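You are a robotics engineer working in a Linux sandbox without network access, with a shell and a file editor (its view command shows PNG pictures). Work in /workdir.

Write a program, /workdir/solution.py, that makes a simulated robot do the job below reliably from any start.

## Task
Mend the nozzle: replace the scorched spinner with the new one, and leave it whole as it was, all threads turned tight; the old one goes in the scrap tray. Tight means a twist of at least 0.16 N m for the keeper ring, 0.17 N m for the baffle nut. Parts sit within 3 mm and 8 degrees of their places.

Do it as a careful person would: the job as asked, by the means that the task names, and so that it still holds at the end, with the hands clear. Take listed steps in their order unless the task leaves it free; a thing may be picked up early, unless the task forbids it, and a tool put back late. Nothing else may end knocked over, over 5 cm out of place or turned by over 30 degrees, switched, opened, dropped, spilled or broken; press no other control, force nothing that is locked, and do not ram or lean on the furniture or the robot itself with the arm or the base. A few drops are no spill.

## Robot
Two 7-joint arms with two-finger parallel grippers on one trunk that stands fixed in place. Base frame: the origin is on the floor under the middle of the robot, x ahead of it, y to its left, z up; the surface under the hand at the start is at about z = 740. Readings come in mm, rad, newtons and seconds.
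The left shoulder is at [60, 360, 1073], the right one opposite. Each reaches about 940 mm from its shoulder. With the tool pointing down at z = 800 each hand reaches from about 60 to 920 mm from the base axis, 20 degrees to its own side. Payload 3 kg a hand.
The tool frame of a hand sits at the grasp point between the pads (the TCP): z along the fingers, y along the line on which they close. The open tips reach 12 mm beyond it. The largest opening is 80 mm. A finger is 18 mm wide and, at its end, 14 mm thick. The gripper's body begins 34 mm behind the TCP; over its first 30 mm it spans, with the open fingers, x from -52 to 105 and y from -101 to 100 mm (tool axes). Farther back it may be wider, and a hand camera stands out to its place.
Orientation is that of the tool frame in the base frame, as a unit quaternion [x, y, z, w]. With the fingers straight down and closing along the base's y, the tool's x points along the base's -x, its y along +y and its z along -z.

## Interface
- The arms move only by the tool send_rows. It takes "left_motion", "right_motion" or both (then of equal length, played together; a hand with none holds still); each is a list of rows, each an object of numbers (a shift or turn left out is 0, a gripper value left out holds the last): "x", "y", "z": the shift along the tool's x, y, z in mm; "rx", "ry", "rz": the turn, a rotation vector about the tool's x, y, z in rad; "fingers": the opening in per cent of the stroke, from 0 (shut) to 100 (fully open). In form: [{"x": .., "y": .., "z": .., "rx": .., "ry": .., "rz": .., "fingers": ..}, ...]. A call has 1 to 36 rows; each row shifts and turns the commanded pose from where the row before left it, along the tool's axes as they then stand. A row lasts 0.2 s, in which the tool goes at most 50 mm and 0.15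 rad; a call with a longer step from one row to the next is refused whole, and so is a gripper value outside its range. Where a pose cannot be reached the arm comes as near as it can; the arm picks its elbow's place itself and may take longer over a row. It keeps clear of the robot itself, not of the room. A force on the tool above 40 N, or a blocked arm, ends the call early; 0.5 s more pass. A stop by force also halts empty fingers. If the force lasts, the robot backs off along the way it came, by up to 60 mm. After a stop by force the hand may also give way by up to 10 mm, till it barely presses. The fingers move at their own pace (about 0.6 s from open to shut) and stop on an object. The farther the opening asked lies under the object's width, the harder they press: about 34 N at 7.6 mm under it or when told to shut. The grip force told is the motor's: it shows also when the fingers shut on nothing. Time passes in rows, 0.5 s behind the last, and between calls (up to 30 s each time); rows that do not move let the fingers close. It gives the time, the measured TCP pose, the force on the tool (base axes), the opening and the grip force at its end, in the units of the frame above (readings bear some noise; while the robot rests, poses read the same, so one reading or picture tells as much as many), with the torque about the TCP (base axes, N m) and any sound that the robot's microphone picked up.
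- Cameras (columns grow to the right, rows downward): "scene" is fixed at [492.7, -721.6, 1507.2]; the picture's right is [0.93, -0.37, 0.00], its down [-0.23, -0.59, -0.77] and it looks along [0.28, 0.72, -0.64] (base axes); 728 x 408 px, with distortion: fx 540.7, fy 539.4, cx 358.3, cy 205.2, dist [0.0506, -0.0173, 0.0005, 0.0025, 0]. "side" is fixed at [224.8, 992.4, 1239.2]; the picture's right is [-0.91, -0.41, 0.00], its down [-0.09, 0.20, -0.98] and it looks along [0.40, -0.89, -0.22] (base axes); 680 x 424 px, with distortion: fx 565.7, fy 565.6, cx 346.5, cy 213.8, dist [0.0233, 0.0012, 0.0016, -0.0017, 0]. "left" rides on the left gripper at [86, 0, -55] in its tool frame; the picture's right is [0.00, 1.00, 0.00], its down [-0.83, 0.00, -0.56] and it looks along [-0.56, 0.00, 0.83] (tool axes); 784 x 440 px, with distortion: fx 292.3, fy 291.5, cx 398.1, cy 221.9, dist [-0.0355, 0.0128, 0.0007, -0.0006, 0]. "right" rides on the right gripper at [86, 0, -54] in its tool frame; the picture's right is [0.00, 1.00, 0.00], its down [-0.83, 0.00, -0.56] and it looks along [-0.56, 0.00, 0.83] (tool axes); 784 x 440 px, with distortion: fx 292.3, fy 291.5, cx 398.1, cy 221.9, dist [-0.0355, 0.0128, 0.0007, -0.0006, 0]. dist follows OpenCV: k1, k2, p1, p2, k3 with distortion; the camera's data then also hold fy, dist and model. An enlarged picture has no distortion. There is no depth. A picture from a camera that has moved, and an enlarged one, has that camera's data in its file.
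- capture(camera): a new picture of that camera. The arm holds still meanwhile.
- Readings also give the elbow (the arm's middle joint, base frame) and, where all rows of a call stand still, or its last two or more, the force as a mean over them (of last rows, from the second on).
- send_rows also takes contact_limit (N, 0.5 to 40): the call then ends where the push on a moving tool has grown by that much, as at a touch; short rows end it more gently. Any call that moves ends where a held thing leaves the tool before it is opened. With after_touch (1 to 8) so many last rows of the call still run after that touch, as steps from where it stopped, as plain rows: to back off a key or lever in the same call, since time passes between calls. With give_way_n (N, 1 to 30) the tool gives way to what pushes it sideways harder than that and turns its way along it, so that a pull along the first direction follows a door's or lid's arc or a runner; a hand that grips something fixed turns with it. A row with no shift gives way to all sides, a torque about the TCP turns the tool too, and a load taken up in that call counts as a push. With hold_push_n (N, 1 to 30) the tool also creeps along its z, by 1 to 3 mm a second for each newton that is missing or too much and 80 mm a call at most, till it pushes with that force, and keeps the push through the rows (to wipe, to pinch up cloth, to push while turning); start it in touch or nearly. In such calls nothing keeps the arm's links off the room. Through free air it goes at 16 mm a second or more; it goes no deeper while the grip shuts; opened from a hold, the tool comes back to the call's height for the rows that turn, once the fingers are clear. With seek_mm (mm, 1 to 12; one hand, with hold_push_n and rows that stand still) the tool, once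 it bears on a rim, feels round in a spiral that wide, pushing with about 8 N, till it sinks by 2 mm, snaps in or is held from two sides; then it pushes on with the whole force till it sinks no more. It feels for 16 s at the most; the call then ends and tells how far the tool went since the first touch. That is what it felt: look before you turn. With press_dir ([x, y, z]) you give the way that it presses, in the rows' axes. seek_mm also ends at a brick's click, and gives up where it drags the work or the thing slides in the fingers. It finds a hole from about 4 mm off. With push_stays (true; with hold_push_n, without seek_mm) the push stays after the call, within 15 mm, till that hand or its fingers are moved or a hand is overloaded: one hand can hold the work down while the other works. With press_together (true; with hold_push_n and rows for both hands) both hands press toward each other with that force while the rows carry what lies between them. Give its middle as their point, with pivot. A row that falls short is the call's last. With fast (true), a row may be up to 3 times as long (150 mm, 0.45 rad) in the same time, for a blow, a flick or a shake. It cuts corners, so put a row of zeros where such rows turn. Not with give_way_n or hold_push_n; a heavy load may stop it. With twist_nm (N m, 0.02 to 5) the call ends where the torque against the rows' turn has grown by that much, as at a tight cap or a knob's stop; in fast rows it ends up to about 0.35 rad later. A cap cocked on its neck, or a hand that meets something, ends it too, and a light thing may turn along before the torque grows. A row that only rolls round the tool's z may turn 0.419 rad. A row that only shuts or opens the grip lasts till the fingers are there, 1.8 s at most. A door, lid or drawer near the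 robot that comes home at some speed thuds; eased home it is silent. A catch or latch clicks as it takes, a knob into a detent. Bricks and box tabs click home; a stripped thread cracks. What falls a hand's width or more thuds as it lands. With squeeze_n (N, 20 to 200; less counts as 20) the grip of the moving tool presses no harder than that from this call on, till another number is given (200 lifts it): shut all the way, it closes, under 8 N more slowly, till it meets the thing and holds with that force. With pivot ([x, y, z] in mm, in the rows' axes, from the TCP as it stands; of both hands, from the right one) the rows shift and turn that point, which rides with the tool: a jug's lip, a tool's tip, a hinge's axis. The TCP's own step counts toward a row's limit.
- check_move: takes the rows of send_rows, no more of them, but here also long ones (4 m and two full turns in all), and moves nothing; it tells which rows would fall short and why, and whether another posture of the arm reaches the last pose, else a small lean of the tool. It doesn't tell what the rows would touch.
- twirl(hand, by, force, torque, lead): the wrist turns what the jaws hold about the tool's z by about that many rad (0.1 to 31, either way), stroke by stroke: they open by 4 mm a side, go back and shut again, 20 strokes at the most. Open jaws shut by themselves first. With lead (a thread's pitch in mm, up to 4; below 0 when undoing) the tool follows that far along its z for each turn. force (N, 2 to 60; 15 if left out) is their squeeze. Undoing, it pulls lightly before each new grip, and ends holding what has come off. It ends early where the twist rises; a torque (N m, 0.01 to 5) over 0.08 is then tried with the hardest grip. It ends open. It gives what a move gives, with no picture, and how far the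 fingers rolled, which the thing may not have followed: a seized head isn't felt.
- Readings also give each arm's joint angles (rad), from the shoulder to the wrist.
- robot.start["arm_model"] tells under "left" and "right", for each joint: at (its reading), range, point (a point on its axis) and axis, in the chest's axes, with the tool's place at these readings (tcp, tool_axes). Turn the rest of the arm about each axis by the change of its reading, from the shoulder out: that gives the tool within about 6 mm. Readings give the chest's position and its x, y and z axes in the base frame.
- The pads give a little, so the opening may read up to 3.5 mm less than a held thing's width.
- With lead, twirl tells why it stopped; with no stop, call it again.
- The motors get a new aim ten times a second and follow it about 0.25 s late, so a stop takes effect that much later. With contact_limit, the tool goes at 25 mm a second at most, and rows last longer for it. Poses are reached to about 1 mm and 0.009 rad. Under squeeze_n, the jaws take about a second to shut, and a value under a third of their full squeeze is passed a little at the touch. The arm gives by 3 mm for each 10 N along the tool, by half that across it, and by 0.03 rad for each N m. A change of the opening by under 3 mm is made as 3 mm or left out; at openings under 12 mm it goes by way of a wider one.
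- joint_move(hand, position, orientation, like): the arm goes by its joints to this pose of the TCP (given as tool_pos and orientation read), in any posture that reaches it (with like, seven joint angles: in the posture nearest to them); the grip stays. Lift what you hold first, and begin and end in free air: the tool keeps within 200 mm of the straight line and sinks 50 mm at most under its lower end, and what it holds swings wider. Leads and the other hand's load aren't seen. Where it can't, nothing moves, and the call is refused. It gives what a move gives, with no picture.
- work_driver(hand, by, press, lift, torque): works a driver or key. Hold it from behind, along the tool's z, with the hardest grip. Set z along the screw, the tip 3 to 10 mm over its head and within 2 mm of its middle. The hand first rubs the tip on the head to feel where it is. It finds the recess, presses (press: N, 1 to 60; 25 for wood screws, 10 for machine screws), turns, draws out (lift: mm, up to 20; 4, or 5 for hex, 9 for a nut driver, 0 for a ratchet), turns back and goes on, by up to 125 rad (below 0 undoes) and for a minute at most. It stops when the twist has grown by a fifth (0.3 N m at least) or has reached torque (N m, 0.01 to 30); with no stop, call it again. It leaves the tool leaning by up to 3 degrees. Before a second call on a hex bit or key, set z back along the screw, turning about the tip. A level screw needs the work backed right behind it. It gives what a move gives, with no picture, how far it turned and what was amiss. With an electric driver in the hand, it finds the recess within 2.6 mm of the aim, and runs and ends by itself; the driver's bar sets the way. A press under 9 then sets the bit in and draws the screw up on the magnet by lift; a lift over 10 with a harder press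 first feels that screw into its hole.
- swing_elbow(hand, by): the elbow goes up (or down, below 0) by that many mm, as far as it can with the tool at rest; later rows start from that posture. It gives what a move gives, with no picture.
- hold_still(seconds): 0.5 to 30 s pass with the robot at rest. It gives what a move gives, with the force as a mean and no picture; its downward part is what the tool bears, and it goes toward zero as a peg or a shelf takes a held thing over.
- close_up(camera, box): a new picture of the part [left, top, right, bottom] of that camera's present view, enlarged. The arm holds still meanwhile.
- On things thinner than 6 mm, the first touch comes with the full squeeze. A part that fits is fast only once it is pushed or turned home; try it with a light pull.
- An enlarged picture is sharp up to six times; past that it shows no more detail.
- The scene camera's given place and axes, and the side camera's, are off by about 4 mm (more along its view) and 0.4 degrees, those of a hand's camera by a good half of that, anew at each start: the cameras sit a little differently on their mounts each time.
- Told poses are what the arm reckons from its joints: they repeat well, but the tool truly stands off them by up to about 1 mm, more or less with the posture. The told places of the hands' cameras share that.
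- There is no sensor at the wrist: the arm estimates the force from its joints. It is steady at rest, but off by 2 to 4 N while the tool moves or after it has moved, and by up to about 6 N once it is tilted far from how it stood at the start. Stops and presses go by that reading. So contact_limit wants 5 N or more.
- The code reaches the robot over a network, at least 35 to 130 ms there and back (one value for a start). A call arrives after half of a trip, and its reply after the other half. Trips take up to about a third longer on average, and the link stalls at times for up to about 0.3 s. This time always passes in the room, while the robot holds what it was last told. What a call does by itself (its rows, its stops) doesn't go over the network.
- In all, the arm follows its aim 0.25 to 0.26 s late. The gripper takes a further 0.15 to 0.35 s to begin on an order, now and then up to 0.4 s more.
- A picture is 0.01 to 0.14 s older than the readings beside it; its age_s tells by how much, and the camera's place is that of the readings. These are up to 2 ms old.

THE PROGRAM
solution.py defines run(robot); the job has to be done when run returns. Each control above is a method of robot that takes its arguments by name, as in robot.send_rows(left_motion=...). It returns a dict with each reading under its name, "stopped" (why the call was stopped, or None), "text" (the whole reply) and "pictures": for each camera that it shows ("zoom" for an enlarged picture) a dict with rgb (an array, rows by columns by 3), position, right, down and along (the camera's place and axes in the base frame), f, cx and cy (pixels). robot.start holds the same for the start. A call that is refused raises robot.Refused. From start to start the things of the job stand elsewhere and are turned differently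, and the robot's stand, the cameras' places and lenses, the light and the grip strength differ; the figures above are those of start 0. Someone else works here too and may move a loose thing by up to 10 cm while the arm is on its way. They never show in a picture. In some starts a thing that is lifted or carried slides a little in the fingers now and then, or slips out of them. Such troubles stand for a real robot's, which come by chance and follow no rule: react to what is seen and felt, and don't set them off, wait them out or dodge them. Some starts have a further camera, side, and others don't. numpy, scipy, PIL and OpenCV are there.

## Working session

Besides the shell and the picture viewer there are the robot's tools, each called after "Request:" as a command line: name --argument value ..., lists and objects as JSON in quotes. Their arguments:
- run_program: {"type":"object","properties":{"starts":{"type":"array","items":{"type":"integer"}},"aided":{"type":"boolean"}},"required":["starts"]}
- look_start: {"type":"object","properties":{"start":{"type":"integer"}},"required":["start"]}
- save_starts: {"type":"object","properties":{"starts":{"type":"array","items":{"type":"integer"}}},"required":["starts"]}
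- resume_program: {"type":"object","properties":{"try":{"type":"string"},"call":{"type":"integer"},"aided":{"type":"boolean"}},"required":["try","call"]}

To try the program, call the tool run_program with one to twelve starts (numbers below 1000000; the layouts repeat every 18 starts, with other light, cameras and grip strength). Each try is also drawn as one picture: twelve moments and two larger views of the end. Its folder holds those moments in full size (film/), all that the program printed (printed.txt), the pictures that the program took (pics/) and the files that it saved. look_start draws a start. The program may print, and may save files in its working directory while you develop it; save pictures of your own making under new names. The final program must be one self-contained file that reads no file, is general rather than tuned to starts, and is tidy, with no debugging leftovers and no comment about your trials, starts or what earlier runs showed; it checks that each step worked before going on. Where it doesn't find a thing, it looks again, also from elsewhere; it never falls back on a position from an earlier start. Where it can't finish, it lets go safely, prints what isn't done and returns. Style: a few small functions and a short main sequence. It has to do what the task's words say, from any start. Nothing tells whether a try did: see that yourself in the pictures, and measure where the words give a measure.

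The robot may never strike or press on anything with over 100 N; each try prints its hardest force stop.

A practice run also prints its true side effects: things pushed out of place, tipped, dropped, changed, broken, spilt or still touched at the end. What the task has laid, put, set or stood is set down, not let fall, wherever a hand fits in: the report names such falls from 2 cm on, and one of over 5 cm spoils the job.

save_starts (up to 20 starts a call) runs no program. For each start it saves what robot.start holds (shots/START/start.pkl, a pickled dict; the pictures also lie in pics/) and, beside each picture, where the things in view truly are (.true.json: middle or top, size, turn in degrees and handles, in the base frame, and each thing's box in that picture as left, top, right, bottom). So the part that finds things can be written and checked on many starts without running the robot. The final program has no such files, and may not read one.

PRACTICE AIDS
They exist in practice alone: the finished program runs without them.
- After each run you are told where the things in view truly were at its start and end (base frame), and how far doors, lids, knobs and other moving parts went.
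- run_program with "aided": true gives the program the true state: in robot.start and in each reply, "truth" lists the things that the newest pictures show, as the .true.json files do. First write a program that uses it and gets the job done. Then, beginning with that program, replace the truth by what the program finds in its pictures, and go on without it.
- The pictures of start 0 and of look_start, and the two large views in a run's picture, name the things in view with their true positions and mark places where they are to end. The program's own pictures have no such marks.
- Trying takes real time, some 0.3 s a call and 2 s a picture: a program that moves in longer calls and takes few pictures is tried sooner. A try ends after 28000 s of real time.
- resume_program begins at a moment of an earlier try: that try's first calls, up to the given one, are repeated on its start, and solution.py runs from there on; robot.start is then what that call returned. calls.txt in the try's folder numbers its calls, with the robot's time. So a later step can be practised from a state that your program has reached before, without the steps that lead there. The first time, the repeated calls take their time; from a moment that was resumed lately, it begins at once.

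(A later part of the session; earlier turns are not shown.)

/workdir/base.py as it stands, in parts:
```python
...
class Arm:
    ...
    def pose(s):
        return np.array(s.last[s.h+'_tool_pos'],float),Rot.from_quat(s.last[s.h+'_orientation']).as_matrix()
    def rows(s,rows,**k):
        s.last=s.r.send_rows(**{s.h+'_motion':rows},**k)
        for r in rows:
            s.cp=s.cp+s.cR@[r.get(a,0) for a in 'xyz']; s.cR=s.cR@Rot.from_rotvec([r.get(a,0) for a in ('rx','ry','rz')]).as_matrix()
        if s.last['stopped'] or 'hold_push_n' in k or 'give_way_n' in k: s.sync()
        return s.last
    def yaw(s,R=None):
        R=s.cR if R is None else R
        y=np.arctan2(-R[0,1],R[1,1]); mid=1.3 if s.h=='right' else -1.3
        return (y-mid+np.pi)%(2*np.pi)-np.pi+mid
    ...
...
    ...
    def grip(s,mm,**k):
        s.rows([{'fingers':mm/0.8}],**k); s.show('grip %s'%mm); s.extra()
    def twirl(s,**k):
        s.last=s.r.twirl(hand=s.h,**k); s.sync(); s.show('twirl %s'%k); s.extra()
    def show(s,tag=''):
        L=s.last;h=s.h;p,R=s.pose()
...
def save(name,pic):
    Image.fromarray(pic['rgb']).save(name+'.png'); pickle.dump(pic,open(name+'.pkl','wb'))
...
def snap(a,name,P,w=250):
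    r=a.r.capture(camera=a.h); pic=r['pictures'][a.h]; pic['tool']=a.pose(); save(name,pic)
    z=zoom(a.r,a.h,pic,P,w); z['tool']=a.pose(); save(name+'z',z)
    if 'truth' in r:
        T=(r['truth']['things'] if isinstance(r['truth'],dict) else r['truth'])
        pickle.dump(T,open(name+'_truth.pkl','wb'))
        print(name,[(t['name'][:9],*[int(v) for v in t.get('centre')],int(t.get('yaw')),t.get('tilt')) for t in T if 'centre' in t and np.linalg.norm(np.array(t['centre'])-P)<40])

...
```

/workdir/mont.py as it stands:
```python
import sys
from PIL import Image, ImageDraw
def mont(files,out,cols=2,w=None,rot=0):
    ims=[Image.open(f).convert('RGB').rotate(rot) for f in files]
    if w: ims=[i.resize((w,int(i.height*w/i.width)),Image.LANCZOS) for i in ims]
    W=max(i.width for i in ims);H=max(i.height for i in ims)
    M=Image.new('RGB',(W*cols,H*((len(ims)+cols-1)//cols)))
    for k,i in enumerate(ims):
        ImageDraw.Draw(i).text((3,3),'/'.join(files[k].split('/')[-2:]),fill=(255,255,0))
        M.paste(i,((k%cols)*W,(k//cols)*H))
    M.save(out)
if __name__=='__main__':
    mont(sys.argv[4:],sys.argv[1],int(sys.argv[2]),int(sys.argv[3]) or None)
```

Request:
run_program --starts '[0]' --aided true

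```text
start 0: the program ran to its end; ended at 751 s after 180 calls; force stops 0; side effects: none; picture: runs/009_start0/film.png
truly, at the start (base frame, mm): spinner middle [686.0, -49.0, 748.0], turned -42.0 degrees; baffle disc middle [760.0, -190.0, 909.0], turned -20.0 degrees; keeper ring middle [760.0, -190.0, 897.0], turned -20.0 degrees; baffle nut middle [760.0, -190.0, 919.0], turned -20.0 degrees; rubber bumper middle [760.0, -190.0, 883.0], turned -20.0 degrees; scrap top [828.0, -35.0, 744.0], turned 116.0 degrees
truly, at the end (base frame, mm): spinner middle [760.0, -190.0, 888.0], turned -42.0 degrees; baffle disc middle [761.0, -190.0, 909.0], turned -13.0 degrees; keeper ring middle [760.0, -190.0, 897.0], turned -11.0 degrees; baffle nut middle [760.0, -190.0, 919.0], turned 63.0 degrees; rubber bumper middle [770.0, -187.0, 913.0], turned -18.0 degrees; scrap top [828.0, -35.0, 744.0], turned 116.0 degrees; scrap tray middle [828.0, -35.0, 755.0], turned 116.0 degrees; leaflet middle [1074.0, -185.0, 873.0], turned -94.0 degrees
fle nu', 760, -190, 919, 63, 0)]
go [ 760. -190. 1000.] | t 725.4 p [ 760.4 -189.9 1000.8] yaw -0.732 tilt [0.001 0.002] F [0.9, 2.7, 1.3] T [-0.17, 0.22, 0.14] gap 37.6 0.0 
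go [ 600.  -330.  1000.5] | t 728.0 p [ 599.6 -330.1 1000.2] yaw -0.002 tilt [-0.004  0.   ] F [0.5, 0.3, 0.8] T [0.03, 0.23, 0.18] gap 76.6 0.0 
go [ 600. -330.  821.] | t 730.3 p [ 600.6 -330.1  821.5] yaw -0.002 tilt [ 0.002 -0.004] F [0.1, 1.4, 0.5] T [-0.11, 0.17, 0.06] gap 76.6 0.1 
bump_t [('rubber bu', 601, -331, 767, -20, 0)]
go [ 601. -331.  799.] | t 731.8 p [ 600.8 -330.4  798.9] yaw 0.000 tilt [0.006 0.006] F [0.6, 0.2, 2.6] T [0.05, 0.25, 0.17] gap 76.6 0.1 
go [ 601. -331.  781.] | t 732.8 p [ 600.9 -331.5  780.9] yaw 0.000 tilt [ 0.    -0.004] F [0.6, 0.2, 2.8] T [-0.15, 0.22, 0.15] gap 76.6 0.1 
grip 0 | t 734.6 p [ 601.3 -331.3  782.7] yaw 0.000 tilt [0.002 0.   ] F [-1.7, 0.5, 6.0] T [-0.04, 0.17, 0.12] gap 55.0 34.8 
go [ 601. -331. 1000.] | t 737.0 p [ 600.8 -331.3  999.5] yaw -0.002 tilt [0.002 0.002] F [1.2, 1.3, 0.4] T [-0.06, 0.29, -0.01] gap 32.2 31.9 
go [ 760. -190. 1000.] | t 739.0 p [ 760.3 -189.5  999.3] yaw -0.004 tilt [-0.002  0.   ] F [1.5, -0.6, -0.2] T [0.06, 0.24, 0.16] gap 32.2 31.5 
go [ 760. -190.  975.] | t 739.9 p [ 760.1 -189.6  974.7] yaw -0.004 tilt [-0.002  0.   ] F [0.5, 1.1, 1.5] T [-0.12, 0.26, 0.33] gap 32.2 31.4 
bump_h [('rubber bu', 760, -190, 958, -20, 0)]
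go [ 760. -190.  960.] | t 741.6 p [ 760.  -190.6  960.2] yaw -0.004 tilt [-0.002  0.   ] F [1.0, 0.0, 2.0] T [0.11, 0.22, 0.21] gap 32.2 31.4 
go [ 760. -190.  892.] | t 743.1 p [ 760.2 -190.6  957. ] yaw -0.004 tilt [-0.002  0.   ] F [0.3, 0.2, 2.4] T [-0.05, 0.18, 0.28] gap 32.3 31.6 STOP
   >> stopped in row 4 touch
bump_on [('spinner', 759, -190, 888, -42, 0), ('baffle di', 761, -190, 909, -13, 0), ('keeper ri', 760, -190, 897, -11, 0), ('baffle nu', 760, -190, 919, 63, 0)]
go [ 760. -190.  890.] | t 747.0 p [ 760.3 -190.7  957. ] yaw -0.004 tilt [0.004 0.002] F [2.2, -1.1, 3.9] T [0.14, 0.47, 0.19] gap 32.3 31.5 STOP
   >> stopped in row 14 touch
bump_on2 [('spinner', 759, -190, 888, -42, 0), ('baffle di', 761, -190, 909, -13, 0), ('keeper ri', 760, -190, 897, -11, 0), ('baffle nu', 760, -190, 919, 63, 0)]
grip 80 | t 749.1 p [ 760.2 -190.7  956.5] yaw -0.004 tilt [0.004 0.002] F [2.1, 1.4, 2.3] T [-0.04, 0.44, 0.18] gap 79.9 0.0 
go [ 760. -190. 1000.] | t 750.7 p [ 760.3 -189.9  999.5] yaw -0.004 tilt [-0.006 -0.004] F [1.9, -0.4, 0.7] T [0.15, 0.41, -0.08] gap 79.9 0.1
```

```bash
cd /workdir; d=$(ls -d runs/* | tail -1); grep -v '^go.*[0-9] $' $d/printed.txt | sed 's/ T \[[^]]*\]//'|cut -c1-190; tail -1 $d/calls.txt; python3 mont.py pics/a.png 4 480 $(ls -tr $d/*z.png)
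```

```text
grip 0 | t 7.2 p [ 759.7 -189.8  896.4] yaw 0.000 tilt [0. 0.] F [2.7, 0.0, 2.1] gap 58.6 34.9 
   >> heard: pop
go [ 600. -330.  776.] | t 16.8 p [ 600.6 -330.5  780.5] yaw 0.000 tilt [0. 0.] F [0.8, 0.1, 3.7] gap 58.6 33.3 STOP
   >> stopped in row 9 touch
grip 70.6 | t 18.0 p [ 600.6 -330.4  780.5] yaw 0.000 tilt [0. 0.] F [0.7, 0.1, 4.0] gap 70.6 0.0 
grip 0 | t 25.6 p [ 760.5 -189.7  925.2] yaw 0.000 tilt [0. 0.] F [0.5, 0.5, 1.4] gap 23.6 33.9 
twirl {'by': -31, 'lead': -1.0, 'force': 30} | t 91.7 p [ 759.5 -190.2  927.9] yaw 3.844 tilt [-0.014 -0.003] F [0.7, 2.7, 2.0] gap 37.7 0.1 
   >> fingers rolled: -16.406 / strokes: 6
twirl {'by': -31, 'lead': -1.0, 'force': 30} | t 154.9 p [ 760.2 -189.8  930.6] yaw 3.840 tilt [-0.006 -0.013] F [2.0, 0.6, 0.5] gap 37.7 0.1 
   >> fingers rolled: -12.566 / strokes: 5
twirl {'by': -31, 'lead': -1.0, 'force': 30} | t 201.8 p [ 759.5 -190.5  936.9] yaw 3.838 tilt [ 0.005 -0.013] F [1.0, -1.4, 0.8] gap 23.6 30.2 STOP
   >> fingers rolled: -9.425 / strokes: 4 / stopped: it has come off its thread and is still held
go [ 600. -230.  748.] | t 213.6 p [ 599.9 -229.9  754.4] yaw -0.002 tilt [-0.    -0.016] F [1.9, 1.1, 3.0] gap 23.6 29.3 STOP
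   >> stopped in row 9 touch
grip 35.6 | t 215.2 p [ 599.2 -230.6  754.7] yaw -0.008 tilt [ 0.006 -0.022] F [-0.8, 0.7, 6.5] gap 35.8 0.1 
grip 0 | t 223.1 p [ 760.  -189.8  918.5] yaw 0.004 tilt [-0.004 -0.002] F [0.3, 0.2, 2.8] gap 34.0 33.7 
go [ 600. -150.  748.] | t 230.6 p [ 599.6 -150.1  753.5] yaw 0.002 tilt [0. 0.] F [1.6, 1.0, 3.1] gap 34.0 33.8 STOP
   >> stopped in row 8 touch
grip 46.0 | t 231.6 p [ 599.6 -150.1  753.5] yaw 0.002 tilt [0. 0.] F [1.6, 0.9, 3.2] gap 46.0 0.0 
grip 0 | t 239.4 p [ 759.5 -189.8  909.4] yaw 0.004 tilt [-0.     0.004] F [-2.3, -0.1, 2.5] gap 37.6 33.6 
twirl {'by': -31, 'lead': -1.5, 'force': 30} | t 301.9 p [ 759.7 -190.   912.7] yaw 4.026 tilt [0.001 0.007] F [-0.7, -0.4, 2.6] gap 57.6 0.1 
   >> fingers rolled: -13.456 / strokes: 6
twirl {'by': -31, 'lead': -1.5, 'force': 30} | t 349.5 p [ 759.2 -190.1  920.1] yaw 3.852 tilt [-0.003  0.003] F [1.0, 0.2, 0.2] gap 37.6 30.2 STOP
   >> fingers rolled: -9.25 / strokes: 4 / stopped: it has come off its thread and is still held
go [ 520. -190.  755.] | t 361.6 p [ 520.3 -190.9  760.5] yaw 0.002 tilt [ 0.    -0.002] F [-1.0, 0.4, 2.3] gap 37.6 30.1 STOP
   >> stopped in row 8 touch
grip 49.6 | t 362.6 p [ 520.2 -191.   760.4] yaw 0.002 tilt [ 0.    -0.002] F [-0.9, 0.2, 2.4] gap 49.6 0.1 
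grip 0 | t 371.4 p [ 759.9 -189.8  893.9] yaw 0.004 tilt [-0.004 -0.006] F [-0.8, -1.9, 2.8] gap 46.1 33.9 
s2 [('scorched ', 760, -190, 888, -20, 0)]
s3 []
s4 [('scorched ', 760, -190, 954, -20, 1)]
go [ 520. -290.  749.] | t 382.6 p [ 520.4 -290.7  754.5] yaw 0.002 tilt [-0.002 -0.002] F [0.4, 0.8, 3.1] gap 45.9 33.4 STOP
   >> stopped in row 8 touch
grip 57.9 | t 383.6 p [ 520.4 -290.6  754.5] yaw 0.004 tilt [-0.002 -0.002] F [0.5, 0.9, 3.1] gap 57.9 0.0 
new_t [('spinner', 686, -49, 748, -42, 0)]
grip 0 | t 394.1 p [686.6 -49.3 753.3] yaw -0.006 tilt [-0.002 -0.004] F [0.8, 0.7, 1.3] gap 46.1 34.2 
new_h [('spinner', 759, -191, 940, -42, 0)]
go [ 760. -190.  885.] | t 404.6 p [ 760.1 -189.6  893.4] yaw -0.004 tilt [-0.004  0.002] F [0.6, 0.0, 2.8] gap 46.1 34.3 STOP
   >> stopped in row 19 touch
new_on [('spinner', 759, -190, 888, -42, 0)]
grip 62 | t 406.4 p [ 760.2 -189.7  893.4] yaw -0.004 tilt [-0.004  0.002] F [0.5, -0.1, 2.2] gap 62.1 0.0 
new_on2 [('spinner', 759, -190, 888, -42, 0)]
keep_t [('keeper ri', 520, -191, 748, -19, 0)]
grip 0 | t 417.1 p [ 520.2 -190.9  759.3] yaw 0.004 tilt [-0.     0.002] F [0.7, 0.1, 2.7] gap 37.6 33.8 
keep_h [('keeper ri', 759, -190, 937, -19, 0)]
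go [ 760. -190.  905.] | t 427.1 p [ 760.4 -189.8  913.7] yaw 0.004 tilt [-0.002 -0.004] F [-0.7, -0.2, 2.0] gap 37.5 34.1 STOP
   >> stopped in row 13 touch
keep_on [('spinner', 759, -190, 888, -42, 0), ('keeper ri', 760, -190, 902, -19, 0)]
twirl {'by': 31, 'lead': 1.5, 'force': 30, 'torque': 0.25} | t 493.5 p [ 760.  -189.5  909.3] yaw -1.572 tilt [ 0.013 -0.001] F [2.7, -1.4, 2.6] gap 57.6 0.1 
   >> fingers rolled: 17.279 / strokes: 7
keep_tw0 [('spinner', 759, -190, 888, -42, 0), ('keeper ri', 760, -190, 897, 72, 0)]
twirl {'by': 31, 'lead': 1.5, 'force': 30, 'torque': 0.25} | t 519.7 p [ 759.9 -189.4  908.6] yaw 0.815 tilt [ 0.006 -0.004] F [-0.5, 1.0, 2.2] gap 57.3 0.0 STOP
   >> fingers rolled: 1.553 / strokes: 3 / stopped: the twist at the wrist rose to the torque asked for
keep_tw1 [('spinner', 759, -190, 888, -42, 0), ('keeper ri', 760, -190, 897, -11, 0)]
disc_t [('baffle di', 600, -150, 744, -20, 0)]
grip 0 | t 529.3 p [ 599.2 -150.4  752.2] yaw -0.002 tilt [-0.002  0.002] F [0.3, -0.2, 2.2] gap 34.0 34.0 
disc_h [('baffle di', 760, -190, 937, -13, 0), ('keeper ri', 760, -190, 897, -11, 0)]
go [ 760. -190.  912.] | t 538.4 p [ 759.9 -189.4  917.4] yaw 0.002 tilt [ 0.002 -0.002] F [2.1, -0.4, 4.0] gap 33.7 34.3 STOP
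   >> stopped in row 12 touch
disc_on [('spinner', 759, -190, 888, -42, 0), ('baffle di', 761, -190, 909, -13, 0), ('keeper ri', 760, -190, 897, -11, 0)]
grip 50 | t 540.0 p [ 760.  -189.4  917.4] yaw 0.002 tilt [ 0.002 -0.002] F [2.1, -0.2, 3.8] gap 49.7 0.2 
nut_t [('baffle nu', 599, -230, 746, 164, 0)]
grip 0 | t 549.0 p [ 598.8 -229.8  754.8] yaw -0.004 tilt [-0.002 -0.01 ] F [0.9, 1.0, 8.1] gap 23.6 33.6 
nut_h [('baffle di', 761, -190, 909, -13, 0), ('keeper ri', 760, -190, 897, -11, 0), ('baffle nu', 760, -190, 936, 165, 1)]
go [ 760. -190.  922.] | t 556.1 p [ 760.4 -190.2  936.2] yaw -0.002 tilt [ 0.002 -0.   ] F [-1.0, 1.1, 3.5] gap 23.6 34.7 STOP
   >> stopped in row 4 touch
nut_on [('spinner', 759, -190, 888, -42, 0), ('baffle di', 761, -190, 909, -13, 0), ('keeper ri', 760, -190, 897, -11, 0), ('baffle nu', 761, -190, 928, 165, 1)]
twirl {'by': 31, 'lead': 1.0, 'force': 30, 'torque': 0.25} | t 620.8 p [ 759.9 -189.4  932.6] yaw -1.582 tilt [0.004 0.013] F [2.5, 0.9, 0.5] gap 37.6 0.1 
   >> fingers rolled: 17.279 / strokes: 7
nut_tw0 [('spinner', 759, -190, 888, -42, 0), ('baffle di', 761, -190, 909, -13, 0), ('keeper ri', 760, -190, 897, -11, 0), ('baffle nu', 760, -190, 922, -105, 0)]
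twirl {'by': 31, 'lead': 1.0, 'force': 30, 'torque': 0.25} | t 684.8 p [ 759.8 -189.4  930.2] yaw -1.763 tilt [0.021 0.006] F [0.4, 1.2, 1.2] gap 37.6 0.1 
   >> fingers rolled: 15.882 / strokes: 6
nut_tw1 [('spinner', 759, -190, 888, -42, 0), ('baffle di', 761, -190, 909, -13, 0), ('keeper ri', 760, -190, 897, -11, 0), ('baffle nu', 760, -190, 920, 64, 0)]
twirl {'by': 31, 'lead': 1.0, 'force': 30, 'torque': 0.25} | t 722.6 p [ 759.3 -189.3  928.3] yaw -0.732 tilt [0.018 0.002] F [0.4, 0.1, -0.6] gap 37.6 0.1 STOP
   >> fingers rolled: 5.445 / strokes: 4 / stopped: the twist at the wrist rose to the torque asked for
nut_tw2 [('spinner', 759, -190, 888, -42, 0), ('baffle di', 761, -190, 909, -13, 0), ('keeper ri', 760, -190, 897, -11, 0), ('baffle nu', 760, -190, 919, 63, 0)]
bump_t [('rubber bu', 601, -331, 767, -20, 0)]
grip 0 | t 734.6 p [ 601.3 -331.3  782.7] yaw 0.000 tilt [0.002 0.   ] F [-1.7, 0.5, 6.0] gap 55.0 34.8 
bump_h [('rubber bu', 760, -190, 958, -20, 0)]
go [ 760. -190.  892.] | t 743.1 p [ 760.2 -190.6  957. ] yaw -0.004 tilt [-0.002  0.   ] F [0.3, 0.2, 2.4] gap 32.3 31.6 STOP
   >> stopped in row 4 touch
bump_on [('spinner', 759, -190, 888, -42, 0), ('baffle di', 761, -190, 909, -13, 0), ('keeper ri', 760, -190, 897, -11, 0), ('baffle nu', 760, -190, 919, 63, 0)]
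go [ 760. -190.  890.] | t 747.0 p [ 760.3 -190.7  957. ] yaw -0.004 tilt [0.004 0.002] F [2.2, -1.1, 3.9] gap 32.3 31.5 STOP
   >> stopped in row 14 touch
bump_on2 [('spinner', 759, -190, 888, -42, 0), ('baffle di', 761, -190, 909, -13, 0), ('keeper ri', 760, -190, 897, -11, 0), ('baffle nu', 760, -190, 919, 63, 0)]
grip 80 | t 749.1 p [ 760.2 -190.7  956.5] yaw -0.004 tilt [0.004 0.002] F [2.1, 1.4, 2.3] gap 79.9 0.0 
180 750.7 s send_rows
```

View /workdir/pics/a.png

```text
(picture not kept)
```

```bash
cd /workdir; ls . runs; tail -22 runs/009_start0/calls.txt; cat base.py
```

```text
.:
base.py
e1.py
e2.py
e3.py
e4.py
e5.py
e6.py
mont.py
pics
runs
shots
solution.py
start0
t1.py

runs:
002_start0
003_start0
004_start0
005_start0
006_start0
007_start0
008_start0
009_start0
159 728.0 s send_rows
160 730.3 s send_rows
161 730.4 s capture
162 730.7 s close_up
163 731.0 s capture
164 731.8 s send_rows
165 732.8 s send_rows
166 734.6 s send_rows
167 737.0 s send_rows
168 739.0 s send_rows
169 739.9 s send_rows
170 740.0 s capture
171 740.3 s close_up
172 741.6 s send_rows
173 743.1 s send_rows
174 743.2 s capture
175 743.5 s close_up
176 747.0 s send_rows
177 747.1 s capture
178 747.4 s close_up
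179 749.1 s send_rows
180 750.7 s send_rows
import numpy as np, cv2, pickle
from scipy.spatial.transform import Rotation as Rot
from PIL import Image
np.set_printoptions(suppress=True,precision=3,linewidth=200)
DOWN=np.array([[-1,0,0],[0,1,0],[0,0,-1.]])
def down(yaw=0,pitch=0):
    return Rot.from_euler('z',yaw).as_matrix()@Rot.from_euler('y',pitch).as_matrix()@DOWN
class Arm:
    def __init__(s,robot,hand):
        s.r=robot; s.h=hand; s.last=robot.start; s.sync()
    def sync(s): s.cp,s.cR=s.pose()
    def pose(s):
        return np.array(s.last[s.h+'_tool_pos'],float),Rot.from_quat(s.last[s.h+'_orientation']).as_matrix()
    def rows(s,rows,**k):
        s.last=s.r.send_rows(**{s.h+'_motion':rows},**k)
        for r in rows:
            s.cp=s.cp+s.cR@[r.get(a,0) for a in 'xyz']; s.cR=s.cR@Rot.from_rotvec([r.get(a,0) for a in ('rx','ry','rz')]).as_matrix()
        if s.last['stopped'] or 'hold_push_n' in k or 'give_way_n' in k: s.sync()
        return s.last
    def yaw(s,R=None):
        R=s.cR if R is None else R
        y=np.arctan2(-R[0,1],R[1,1]); mid=1.3 if s.h=='right' else -1.3
        return (y-mid+np.pi)%(2*np.pi)-np.pi+mid
    def plan(s,p,yaw=None,step=40,fingers=None,pitch=0):
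        p0,R0=s.cp,s.cR; y0=s.yaw(); yaw=y0 if yaw is None else yaw
        l0=Rot.from_matrix(R0@down(y0).T@np.eye(3)); l0=Rot.from_matrix(down(y0).T@R0).as_rotvec(); l1=np.array([0,pitch,0.])
        d=np.array(p,float)-p0
        n=int(max(1,np.ceil(np.linalg.norm(d)/step),np.ceil((abs(yaw-y0)+np.linalg.norm(l1-l0))/0.14)))
        rows=[];Rk=R0
        for i in range(1,n+1):
            Rn=down(y0+(yaw-y0)*i/n)@Rot.from_rotvec(l0+(l1-l0)*i/n).as_matrix()
            t=Rk.T@d/n; w=Rot.from_matrix(Rk.T@Rn).as_rotvec()
            row=dict(x=t[0],y=t[1],z=t[2],rx=w[0],ry=w[1],rz=w[2])
            if fingers is not None: row['fingers']=fingers
            rows.append({a:float(b) for a,b in row.items()}); Rk=Rn
        return rows
    def go(s,p,yaw=None,step=40,fingers=None,pitch=0,free=True,**k):
        rows=s.plan(p,yaw,step,fingers,pitch)
        for i in range(0,len(rows),36):
            if s.rows(rows[i:i+36],**k)['stopped']: break
        s.show('go %s'%np.round(p,1)); s.extra()
        if not k and np.linalg.norm(s.pose()[0]-p)>5: raise RuntimeError('short')
        if not k and free:
            q,Q=s.pose(); s.cp=s.cp+0.6*(q-s.cp); s.cR=Rot.from_rotvec(0.6*Rot.from_matrix(Q@s.cR.T).as_rotvec()).as_matrix()@s.cR
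        return s.last
    def fine(s,p,R,n=3,tol=0.15):
        for i in range(n):
            q,Q=s.pose(); e=np.array(p)-q; w=Rot.from_matrix(R@Q.T)
            if np.linalg.norm(e)<tol and w.magnitude()<0.002: break
            s.go(s.cp+e,w.as_matrix()@s.cR)
    def grip(s,mm,**k):
        s.rows([{'fingers':mm/0.8}],**k); s.show('grip %s'%mm); s.extra()
    def twirl(s,**k):
        s.last=s.r.twirl(hand=s.h,**k); s.sync(); s.show('twirl %s'%k); s.extra()
    def show(s,tag=''):
        L=s.last;h=s.h;p,R=s.pose()
        print(tag,'| t',L['time'],'p',p,'yaw %.3f'%s.yaw(R),'tilt',np.round(R[:2,2],4),'F',L[h+'_ft_force'],'T',L[h+'_wrist_torque'],'gap',L[h+'_finger_gap'],L[h+'_finger_force'],'STOP' if L['stopped'] else '')
    def extra(s):
        t=' / '.join(l for l in s.last['text'].split('\n') if not l.startswith(('left_','right_','chest','time','right joints','left joints')))
        t=t.replace('(right hand): the force on the tool changed by as much as was asked; the commanded pose now lies on the row\'s line, as far along as the tool got','touch')
        if t: print('   >>',t)
def save(name,pic):
    Image.fromarray(pic['rgb']).save(name+'.png'); pickle.dump(pic,open(name+'.pkl','wb'))
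def project(pic,P):
    d=np.array(P,float)-pic['position']; x=d@pic['right']/(d@pic['along']); y=d@pic['down']/(d@pic['along'])
    k=pic.get('dist',np.zeros(5)); r2=x*x+y*y; g=1+k[0]*r2+k[1]*r2*r2+k[4]*r2**3
    xd=x*g+2*k[2]*x*y+k[3]*(r2+2*x*x); yd=y*g+k[2]*(r2+2*y*y)+2*k[3]*x*y
    return np.stack([pic['cx']+pic['f']*xd,pic['cy']+pic.get('fy',pic['f'])*yd],-1)
def zoom(robot,cam,pic,P,w,h=None):
    u,v=project(pic,P); h=h or w*0.56
    H,W=pic['rgb'].shape[:2]; u=np.clip(u,w/2,W-w/2); v=np.clip(v,h/2,H-h/2)
    return robot.close_up(camera=cam,box=[int(u-w/2),int(v-h/2),int(u+w/2),int(v+h/2)])['pictures']['zoom']
def snap(a,name,P,w=250):
    r=a.r.capture(camera=a.h); pic=r['pictures'][a.h]; pic['tool']=a.pose(); save(name,pic)
    z=zoom(a.r,a.h,pic,P,w); z['tool']=a.pose(); save(name+'z',z)
    if 'truth' in r:
        T=(r['truth']['things'] if isinstance(r['truth'],dict) else r['truth'])
        pickle.dump(T,open(name+'_truth.pkl','wb'))
        print(name,[(t['name'][:9],*[int(v) for v in t.get('centre')],int(t.get('yaw')),t.get('tilt')) for t in T if 'centre' in t and np.linalg.norm(np.array(t['centre'])-P)<40])

def truth(a,name):
    r=a.r.capture(camera=a.h); T=(r['truth']['things'] if isinstance(r['truth'],dict) else r['truth'])
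    return [np.array(t['centre']) for t in T if t['name']==name][0]
```

```bash
cd /workdir; cat > e7.py <<'E'
def run(robot):
    a=Arm(robot,'right'); a.show('start')
    Z=np.array([0,0,1.]); N=np.array([760,-190,0.]); P=a.cp*[1,1,0]
    for g in (58,55,52,49,46):
        a.grip(g); snap(a,'g%d'%g,a.cp,330)
    a.grip(76)
    a.grip(55); a.go(P+800*Z,0); snap(a,'lift',a.cp,330)
    a.go(P+1000*Z); a.go(N+1000*Z); a.go(N+975*Z); snap(a,'bump_h',N+965*Z,330)
    a.go(N+960*Z,step=5); 
    for z in range(955,885,-5):
        a.go(N+z*Z,step=3,contact_limit=15)
        if a.last['stopped']: break
    snap(a,'bump_on',N+900*Z,330)
    a.grip(0)
    a.go(N+885*Z,step=1,contact_limit=20);snap(a,'bump_on2',N+900*Z,330); a.grip(80); a.go(N+1000*Z,step=10)
E
cat base.py e7.py > solution.py
```

```text
(no output)
```

Request:
resume_program --try "009_start0" --call 165 --aided true

```text
start 0: the program ran to its end; ended at 779 s after 48 calls; force stops 1, the hardest at 46 N; side effects: none; picture: runs/010_start0/film.png
truly, at the start (base frame, mm): spinner middle [686.0, -49.0, 748.0], turned -42.0 degrees; baffle disc middle [760.0, -190.0, 909.0], turned -20.0 degrees; keeper ring middle [760.0, -190.0, 897.0], turned -20.0 degrees; baffle nut middle [760.0, -190.0, 919.0], turned -20.0 degrees; rubber bumper middle [760.0, -190.0, 883.0], turned -20.0 degrees; scrap top [828.0, -35.0, 744.0], turned 116.0 degrees
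truly, at the end (base frame, mm): spinner middle [759.0, -190.0, 888.0], turned -42.0 degrees; baffle disc middle [761.0, -190.0, 909.0], turned -13.0 degrees; keeper ring middle [760.0, -190.0, 897.0], turned -11.0 degrees; baffle nut middle [760.0, -190.0, 919.0], turned 63.0 degrees; rubber bumper middle [760.0, -190.0, 883.0], turned -20.0 degrees; scrap top [828.0, -35.0, 744.0], turned 116.0 degrees; scrap tray middle [828.0, -35.0, 755.0], turned 116.0 degrees; leaflet middle [1074.0, -185.0, 873.0], turned -94.0 degrees
t 762.2 p [ 760.4 -190.   925.4] yaw 0.000 tilt [-0.002  0.   ] F [0.4, 0.7, 3.3] T [0.04, 0.2, 0.25] gap 57.4 10.7 
go [ 760. -190.  920.] | t 763.2 p [ 760.4 -189.9  920.3] yaw 0.000 tilt [-0.002  0.   ] F [1.3, 0.4, 2.0] T [0.02, 0.21, 0.21] gap 57.4 10.3 
go [ 760. -190.  915.] | t 764.2 p [ 760.9 -190.2  918. ] yaw 0.000 tilt [0.006 0.006] F [-0.7, 0.7, 6.1] T [0.04, 0.07, 0.3] gap 57.4 10.7 
go [ 760. -190.  910.] | t 765.2 p [ 761.1 -189.6  917.4] yaw -0.002 tilt [0.01  0.004] F [0.8, 0.7, 12.2] T [-0.19, 0.18, 0.39] gap 57.4 10.8 
go [ 760. -190.  905.] | t 766.2 p [ 760.7 -189.7  916.4] yaw -0.002 tilt [0.012 0.002] F [-3.4, -0.6, 19.8] T [-0.19, 0.28, 0.18] gap 57.4 10.9 
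   >> heard: snap
go [ 760. -190.  900.] | t 767.2 p [ 760.7 -189.7  916.3] yaw -0.002 tilt [0.014 0.002] F [-7.1, -1.4, 28.1] T [-0.22, 0.34, 0.17] gap 57.4 10.3 
go [ 760. -190.  895.] | t 768.3 p [ 760.6 -189.7  916.2] yaw -0.004 tilt [0.018 0.002] F [-11.0, -2.4, 36.3] T [-0.27, 0.37, 0.17] gap 57.4 10.9 
go [ 760. -190.  890.] | t 769.3 p [ 760.4 -189.8  916.3] yaw -0.004 tilt [0.016 0.002] F [-3.7, 0.8, 6.3] T [0.01, 0.4, 0.16] gap 57.5 10.5 STOP
   >> stops so far: 1, the hardest at 46 N / stopped in row 2 (right hand): the force on the tool passed its limit at 46 N (the readings are from after the stop); the commanded pose is now the measured one
bump_on [('spinner', 759, -190, 888, -42, 0), ('baffle di', 761, -190, 909, -13, 0), ('keeper ri', 760, -190, 897, -11, 0), ('baffle nu', 760, -190, 919, 63, 0), ('rubber bu', 760, -190, 883, -20, 0)]
grip 0 | t 771.2 p [ 760.4 -189.8  916.4] yaw -0.004 tilt [0.016 0.002] F [-2.7, 0.6, 5.4] T [0.02, 0.37, 0.18] gap 56.9 32.0 
   >> stops so far: 1, the hardest at 46 N
go [ 760. -190.  885.] | t 774.2 p [ 760.5 -189.8  916.4] yaw -0.004 tilt [0.014 0.002] F [-2.6, 0.6, 5.6] T [0.07, 0.39, 0.21] gap 56.9 32.3 STOP
   >> stops so far: 1, the hardest at 46 N / stopped in row 12 touch
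bump_on2 [('spinner', 759, -190, 888, -42, 0), ('baffle di', 761, -190, 909, -13, 0), ('keeper ri', 760, -190, 897, -11, 0), ('baffle nu', 760, -190, 919, 63, 0), ('rubber bu', 760, -190, 883, -20, 0)]
grip 80 | t 776.6 p [ 760.4 -189.8  916.2] yaw -0.004 tilt [0.014 0.002] F [1.4, -1.5, 0.9] T [0.26, 0.35, 0.28] gap 79.9 0.0 
   >> stops so far: 1, the hardest at 46 N
go [ 760. -190. 1000.] | t 779.0 p [ 761.6 -190.   999.8] yaw -0.004 tilt [-0.004  0.   ] F [2.2, 0.0, -0.1] T [0.09, 0.43, 0.19] gap 79.9 0.0 
   >> stops so far: 1, the hardest at 46 N
```

```bash
cd /workdir; d=$(ls -d runs/* | tail -1); cat $d/printed.txt | sed 's/ T \[[^]]*\]//'|cut -c1-170 | head -40; python3 mont.py pics/a.png 3 480 $(ls -tr $d/*z.png)
```

```text
start | t 732.8 p [ 601.1 -331.4  780.9] yaw 0.000 tilt [ 0.    -0.004] F [0.6, 0.2, 2.8] gap 76.6 0.1 
grip 58 | t 734.0 p [ 601.1 -331.3  780.9] yaw 0.000 tilt [ 0.    -0.004] F [0.0, 1.2, 3.3] gap 57.8 0.5 
g58 [('rubber bu', 601, -332, 767, -20, 0)]
grip 55 | t 735.9 p [ 601.  -331.3  781.1] yaw 0.000 tilt [ 0.    -0.002] F [0.3, 0.8, 3.6] gap 55.1 0.9 
g55 [('rubber bu', 601, -332, 767, -20, 0)]
grip 52 | t 737.9 p [ 601.  -331.2  781.4] yaw 0.000 tilt [ 0.    -0.002] F [-0.7, 1.0, 6.3] gap 51.8 1.8 
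g52 [('rubber bu', 601, -331, 767, -20, 0)]
grip 49 | t 739.8 p [ 601.  -331.2  781.2] yaw 0.000 tilt [ 0.    -0.002] F [-0.3, 1.0, 6.2] gap 49.7 2.7 
g49 [('rubber bu', 601, -331, 767, -20, 0)]
grip 46 | t 741.5 p [ 601.  -331.3  781.1] yaw 0.000 tilt [ 0.    -0.002] F [-0.3, 0.6, 6.4] gap 46.2 5.3 
g46 [('rubber bu', 601, -332, 767, -20, 0)]
grip 76 | t 743.6 p [ 601.  -331.3  781.1] yaw 0.000 tilt [ 0.    -0.002] F [0.2, 1.2, 3.1] gap 76.2 0.1 
grip 55 | t 745.2 p [ 601.1 -331.2  781.1] yaw 0.000 tilt [0.002 0.   ] F [0.4, -1.3, 5.0] gap 53.0 1.8 
go [ 601.1 -331.4  800. ] | t 746.6 p [ 600.6 -331.7  801. ] yaw 0.000 tilt [-0.002  0.   ] F [0.4, -1.3, 2.9] gap 53.5 1.0 
lift [('rubber bu', 600, -332, 767, -20, 0)]
go [ 601.1 -331.4 1000. ] | t 748.9 p [ 600.5 -331.9  999.3] yaw 0.000 tilt [-0.002  0.   ] F [0.3, 1.6, -2.4] gap 54.5 1.0 
go [ 760. -190. 1000.] | t 751.4 p [ 760.3 -191.5  999.9] yaw 0.000 tilt [-0.002  0.   ] F [0.3, -1.2, 0.2] gap 54.5 0.8 
go [ 760. -190.  975.] | t 753.0 p [ 760.7 -189.5  975.1] yaw 0.000 tilt [-0.002  0.   ] F [-0.2, 0.8, 1.7] gap 54.5 1.1 
bump_h [('rubber bu', 761, -189, 941, -20, 1)]
go [ 760. -190.  960.] | t 755.2 p [ 760.1 -189.9  960.4] yaw 0.000 tilt [-0.002  0.   ] F [1.0, 1.5, 0.2] gap 54.5 0.7 
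go [ 760. -190.  955.] | t 756.2 p [ 760.2 -190.   955.2] yaw 0.000 tilt [-0.002  0.   ] F [-1.0, 1.3, 2.7] gap 56.5 8.3 
go [ 760. -190.  950.] | t 757.2 p [ 760.2 -190.1  950. ] yaw 0.000 tilt [-0.002  0.   ] F [1.5, 0.7, 2.7] gap 57.4 11.0 
go [ 760. -190.  945.] | t 758.2 p [ 760.  -189.8  945. ] yaw 0.000 tilt [-0.002  0.   ] F [1.4, 1.2, 3.9] gap 57.4 10.8 
go [ 760. -190.  940.] | t 759.2 p [ 760.3 -190.   939.7] yaw 0.000 tilt [-0.002  0.   ] F [0.3, 0.6, 1.7] gap 57.4 10.6 
go [ 760. -190.  935.] | t 760.2 p [ 760.3 -189.9  935.6] yaw 0.000 tilt [-0.002  0.   ] F [0.6, 0.8, 1.9] gap 57.4 10.5 
go [ 760. -190.  930.] | t 761.2 p [ 760.4 -190.   930.2] yaw 0.000 tilt [-0.002  0.   ] F [3.1, 0.9, 1.9] gap 57.4 10.8 
go [ 760. -190.  925.] | t 762.2 p [ 760.4 -190.   925.4] yaw 0.000 tilt [-0.002  0.   ] F [0.4, 0.7, 3.3] gap 57.4 10.7 
go [ 760. -190.  920.] | t 763.2 p [ 760.4 -189.9  920.3] yaw 0.000 tilt [-0.002  0.   ] F [1.3, 0.4, 2.0] gap 57.4 10.3 
go [ 760. -190.  915.] | t 764.2 p [ 760.9 -190.2  918. ] yaw 0.000 tilt [0.006 0.006] F [-0.7, 0.7, 6.1] gap 57.4 10.7 
go [ 760. -190.  910.] | t 765.2 p [ 761.1 -189.6  917.4] yaw -0.002 tilt [0.01  0.004] F [0.8, 0.7, 12.2] gap 57.4 10.8 
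go [ 760. -190.  905.] | t 766.2 p [ 760.7 -189.7  916.4] yaw -0.002 tilt [0.012 0.002] F [-3.4, -0.6, 19.8] gap 57.4 10.9 
   >> heard: snap
go [ 760. -190.  900.] | t 767.2 p [ 760.7 -189.7  916.3] yaw -0.002 tilt [0.014 0.002] F [-7.1, -1.4, 28.1] gap 57.4 10.3 
go [ 760. -190.  895.] | t 768.3 p [ 760.6 -189.7  916.2] yaw -0.004 tilt [0.018 0.002] F [-11.0, -2.4, 36.3] gap 57.4 10.9 
go [ 760. -190.  890.] | t 769.3 p [ 760.4 -189.8  916.3] yaw -0.004 tilt [0.016 0.002] F [-3.7, 0.8, 6.3] gap 57.5 10.5 STOP
   >> stops so far: 1, the hardest at 46 N / stopped in row 2 (right hand): the force on the tool passed its limit at 46 N (the readings are from after the stop); the com
bump_on [('spinner', 759, -190, 888, -42, 0), ('baffle di', 761, -190, 909, -13, 0), ('keeper ri', 760, -190, 897, -11, 0), ('baffle nu', 760, -190, 919, 63, 0), ('rubber
grip 0 | t 771.2 p [ 760.4 -189.8  916.4] yaw -0.004 tilt [0.016 0.002] F [-2.7, 0.6, 5.4] gap 56.9 32.0 
   >> stops so far: 1, the hardest at 46 N
go [ 760. -190.  885.] | t 774.2 p [ 760.5 -189.8  916.4] yaw -0.004 tilt [0.014 0.002] F [-2.6, 0.6, 5.6] gap 56.9 32.3 STOP
```

View /workdir/pics/a.png

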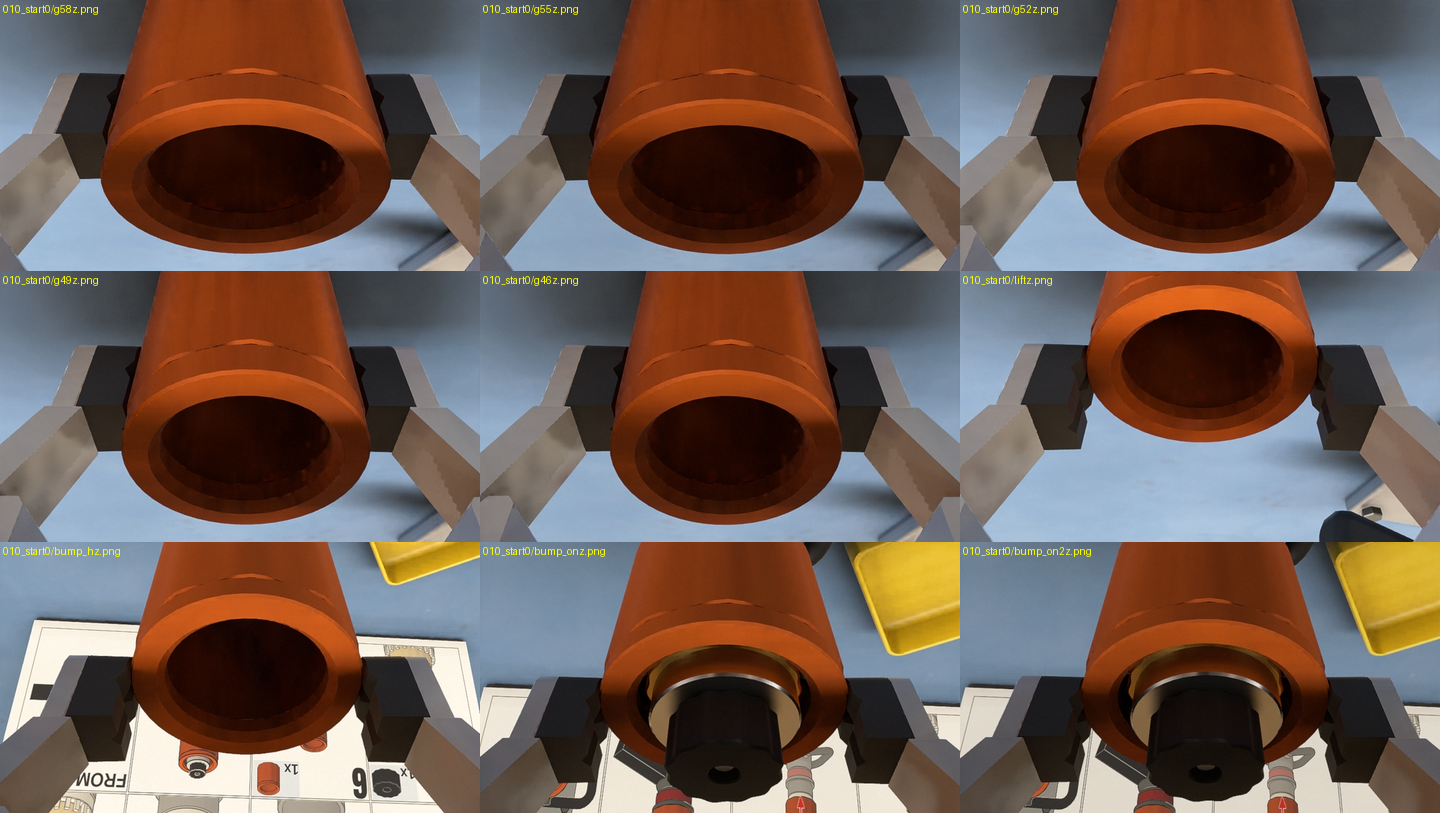

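```bash
cd /workdir; grep twirl runs/009_start0/calls.txt; cat > e8.py <<'E'
def run(robot):
    a=Arm(robot,'right'); a.show('start')
    Z=np.array([0,0,1.]); N=np.array([760,-190,0.])
    def ty(name):
        r=robot.capture(camera='right'); T=r['truth']; T=T['things'] if isinstance(T,dict) else T
        return [(t['yaw'],t['centre'][2]) for t in T if t['name']==name]
    def probe(name,n,step):
        for i in range(n):
            a.rows([{'rz':step},{},{}]); L=a.last
            print('  rz %.3f yaw %.3f Tz %.2f'%((i+1)*step,a.yaw(a.pose()[1]),L['right_wrist_torque'][2]),ty(name) if i%3==2 else '', L.get('heard',''),L['stopped'] or '')
    name='baffle nut'
    a.go(N+940*Z,1.5); a.go(N+926*Z); a.grip(0,squeeze_n=200); print(ty(name))
    probe(name,18,0.01)
    a.grip(38)
    for tq in (0.4,0.6,0.9,1.5):
        a.twirl(by=3,lead=1.0,force=30,torque=tq); print(ty(name))
E
cat base.py e8.py > solution.py
```

```text
16 91.7 s twirl
17 154.9 s twirl
18 201.8 s twirl
41 301.9 s twirl
42 349.5 s twirl
106 493.5 s twirl
109 519.7 s twirl
149 620.8 s twirl
152 684.8 s twirl
155 722.6 s twirl
```

```bash
cd /workdir; python3 - <<'E'
from PIL import Image
M=Image.new('RGB',(1800,1000))
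for k,(s,c,b) in enumerate([(0,'side',(250,0,400,130)),(0,'scene',(40,0,300,250)),(4,'scene',(400,0,728,280)),(9,'scene',(420,0,700,230)),(16,'scene',(170,0,400,200)),(17,'scene',(0,0,260,280))]):
    im=Image.open(f'shots/{s}/pics/000_{c}.png').crop(b); r=min(600/im.width,500/im.height); M.paste(im.resize((int(im.width*r),int(im.height*r)),Image.LANCZOS),((k%3)*600,(k//3)*500))
M.save('pics/a.png')
E
```

```text
(no output)
```

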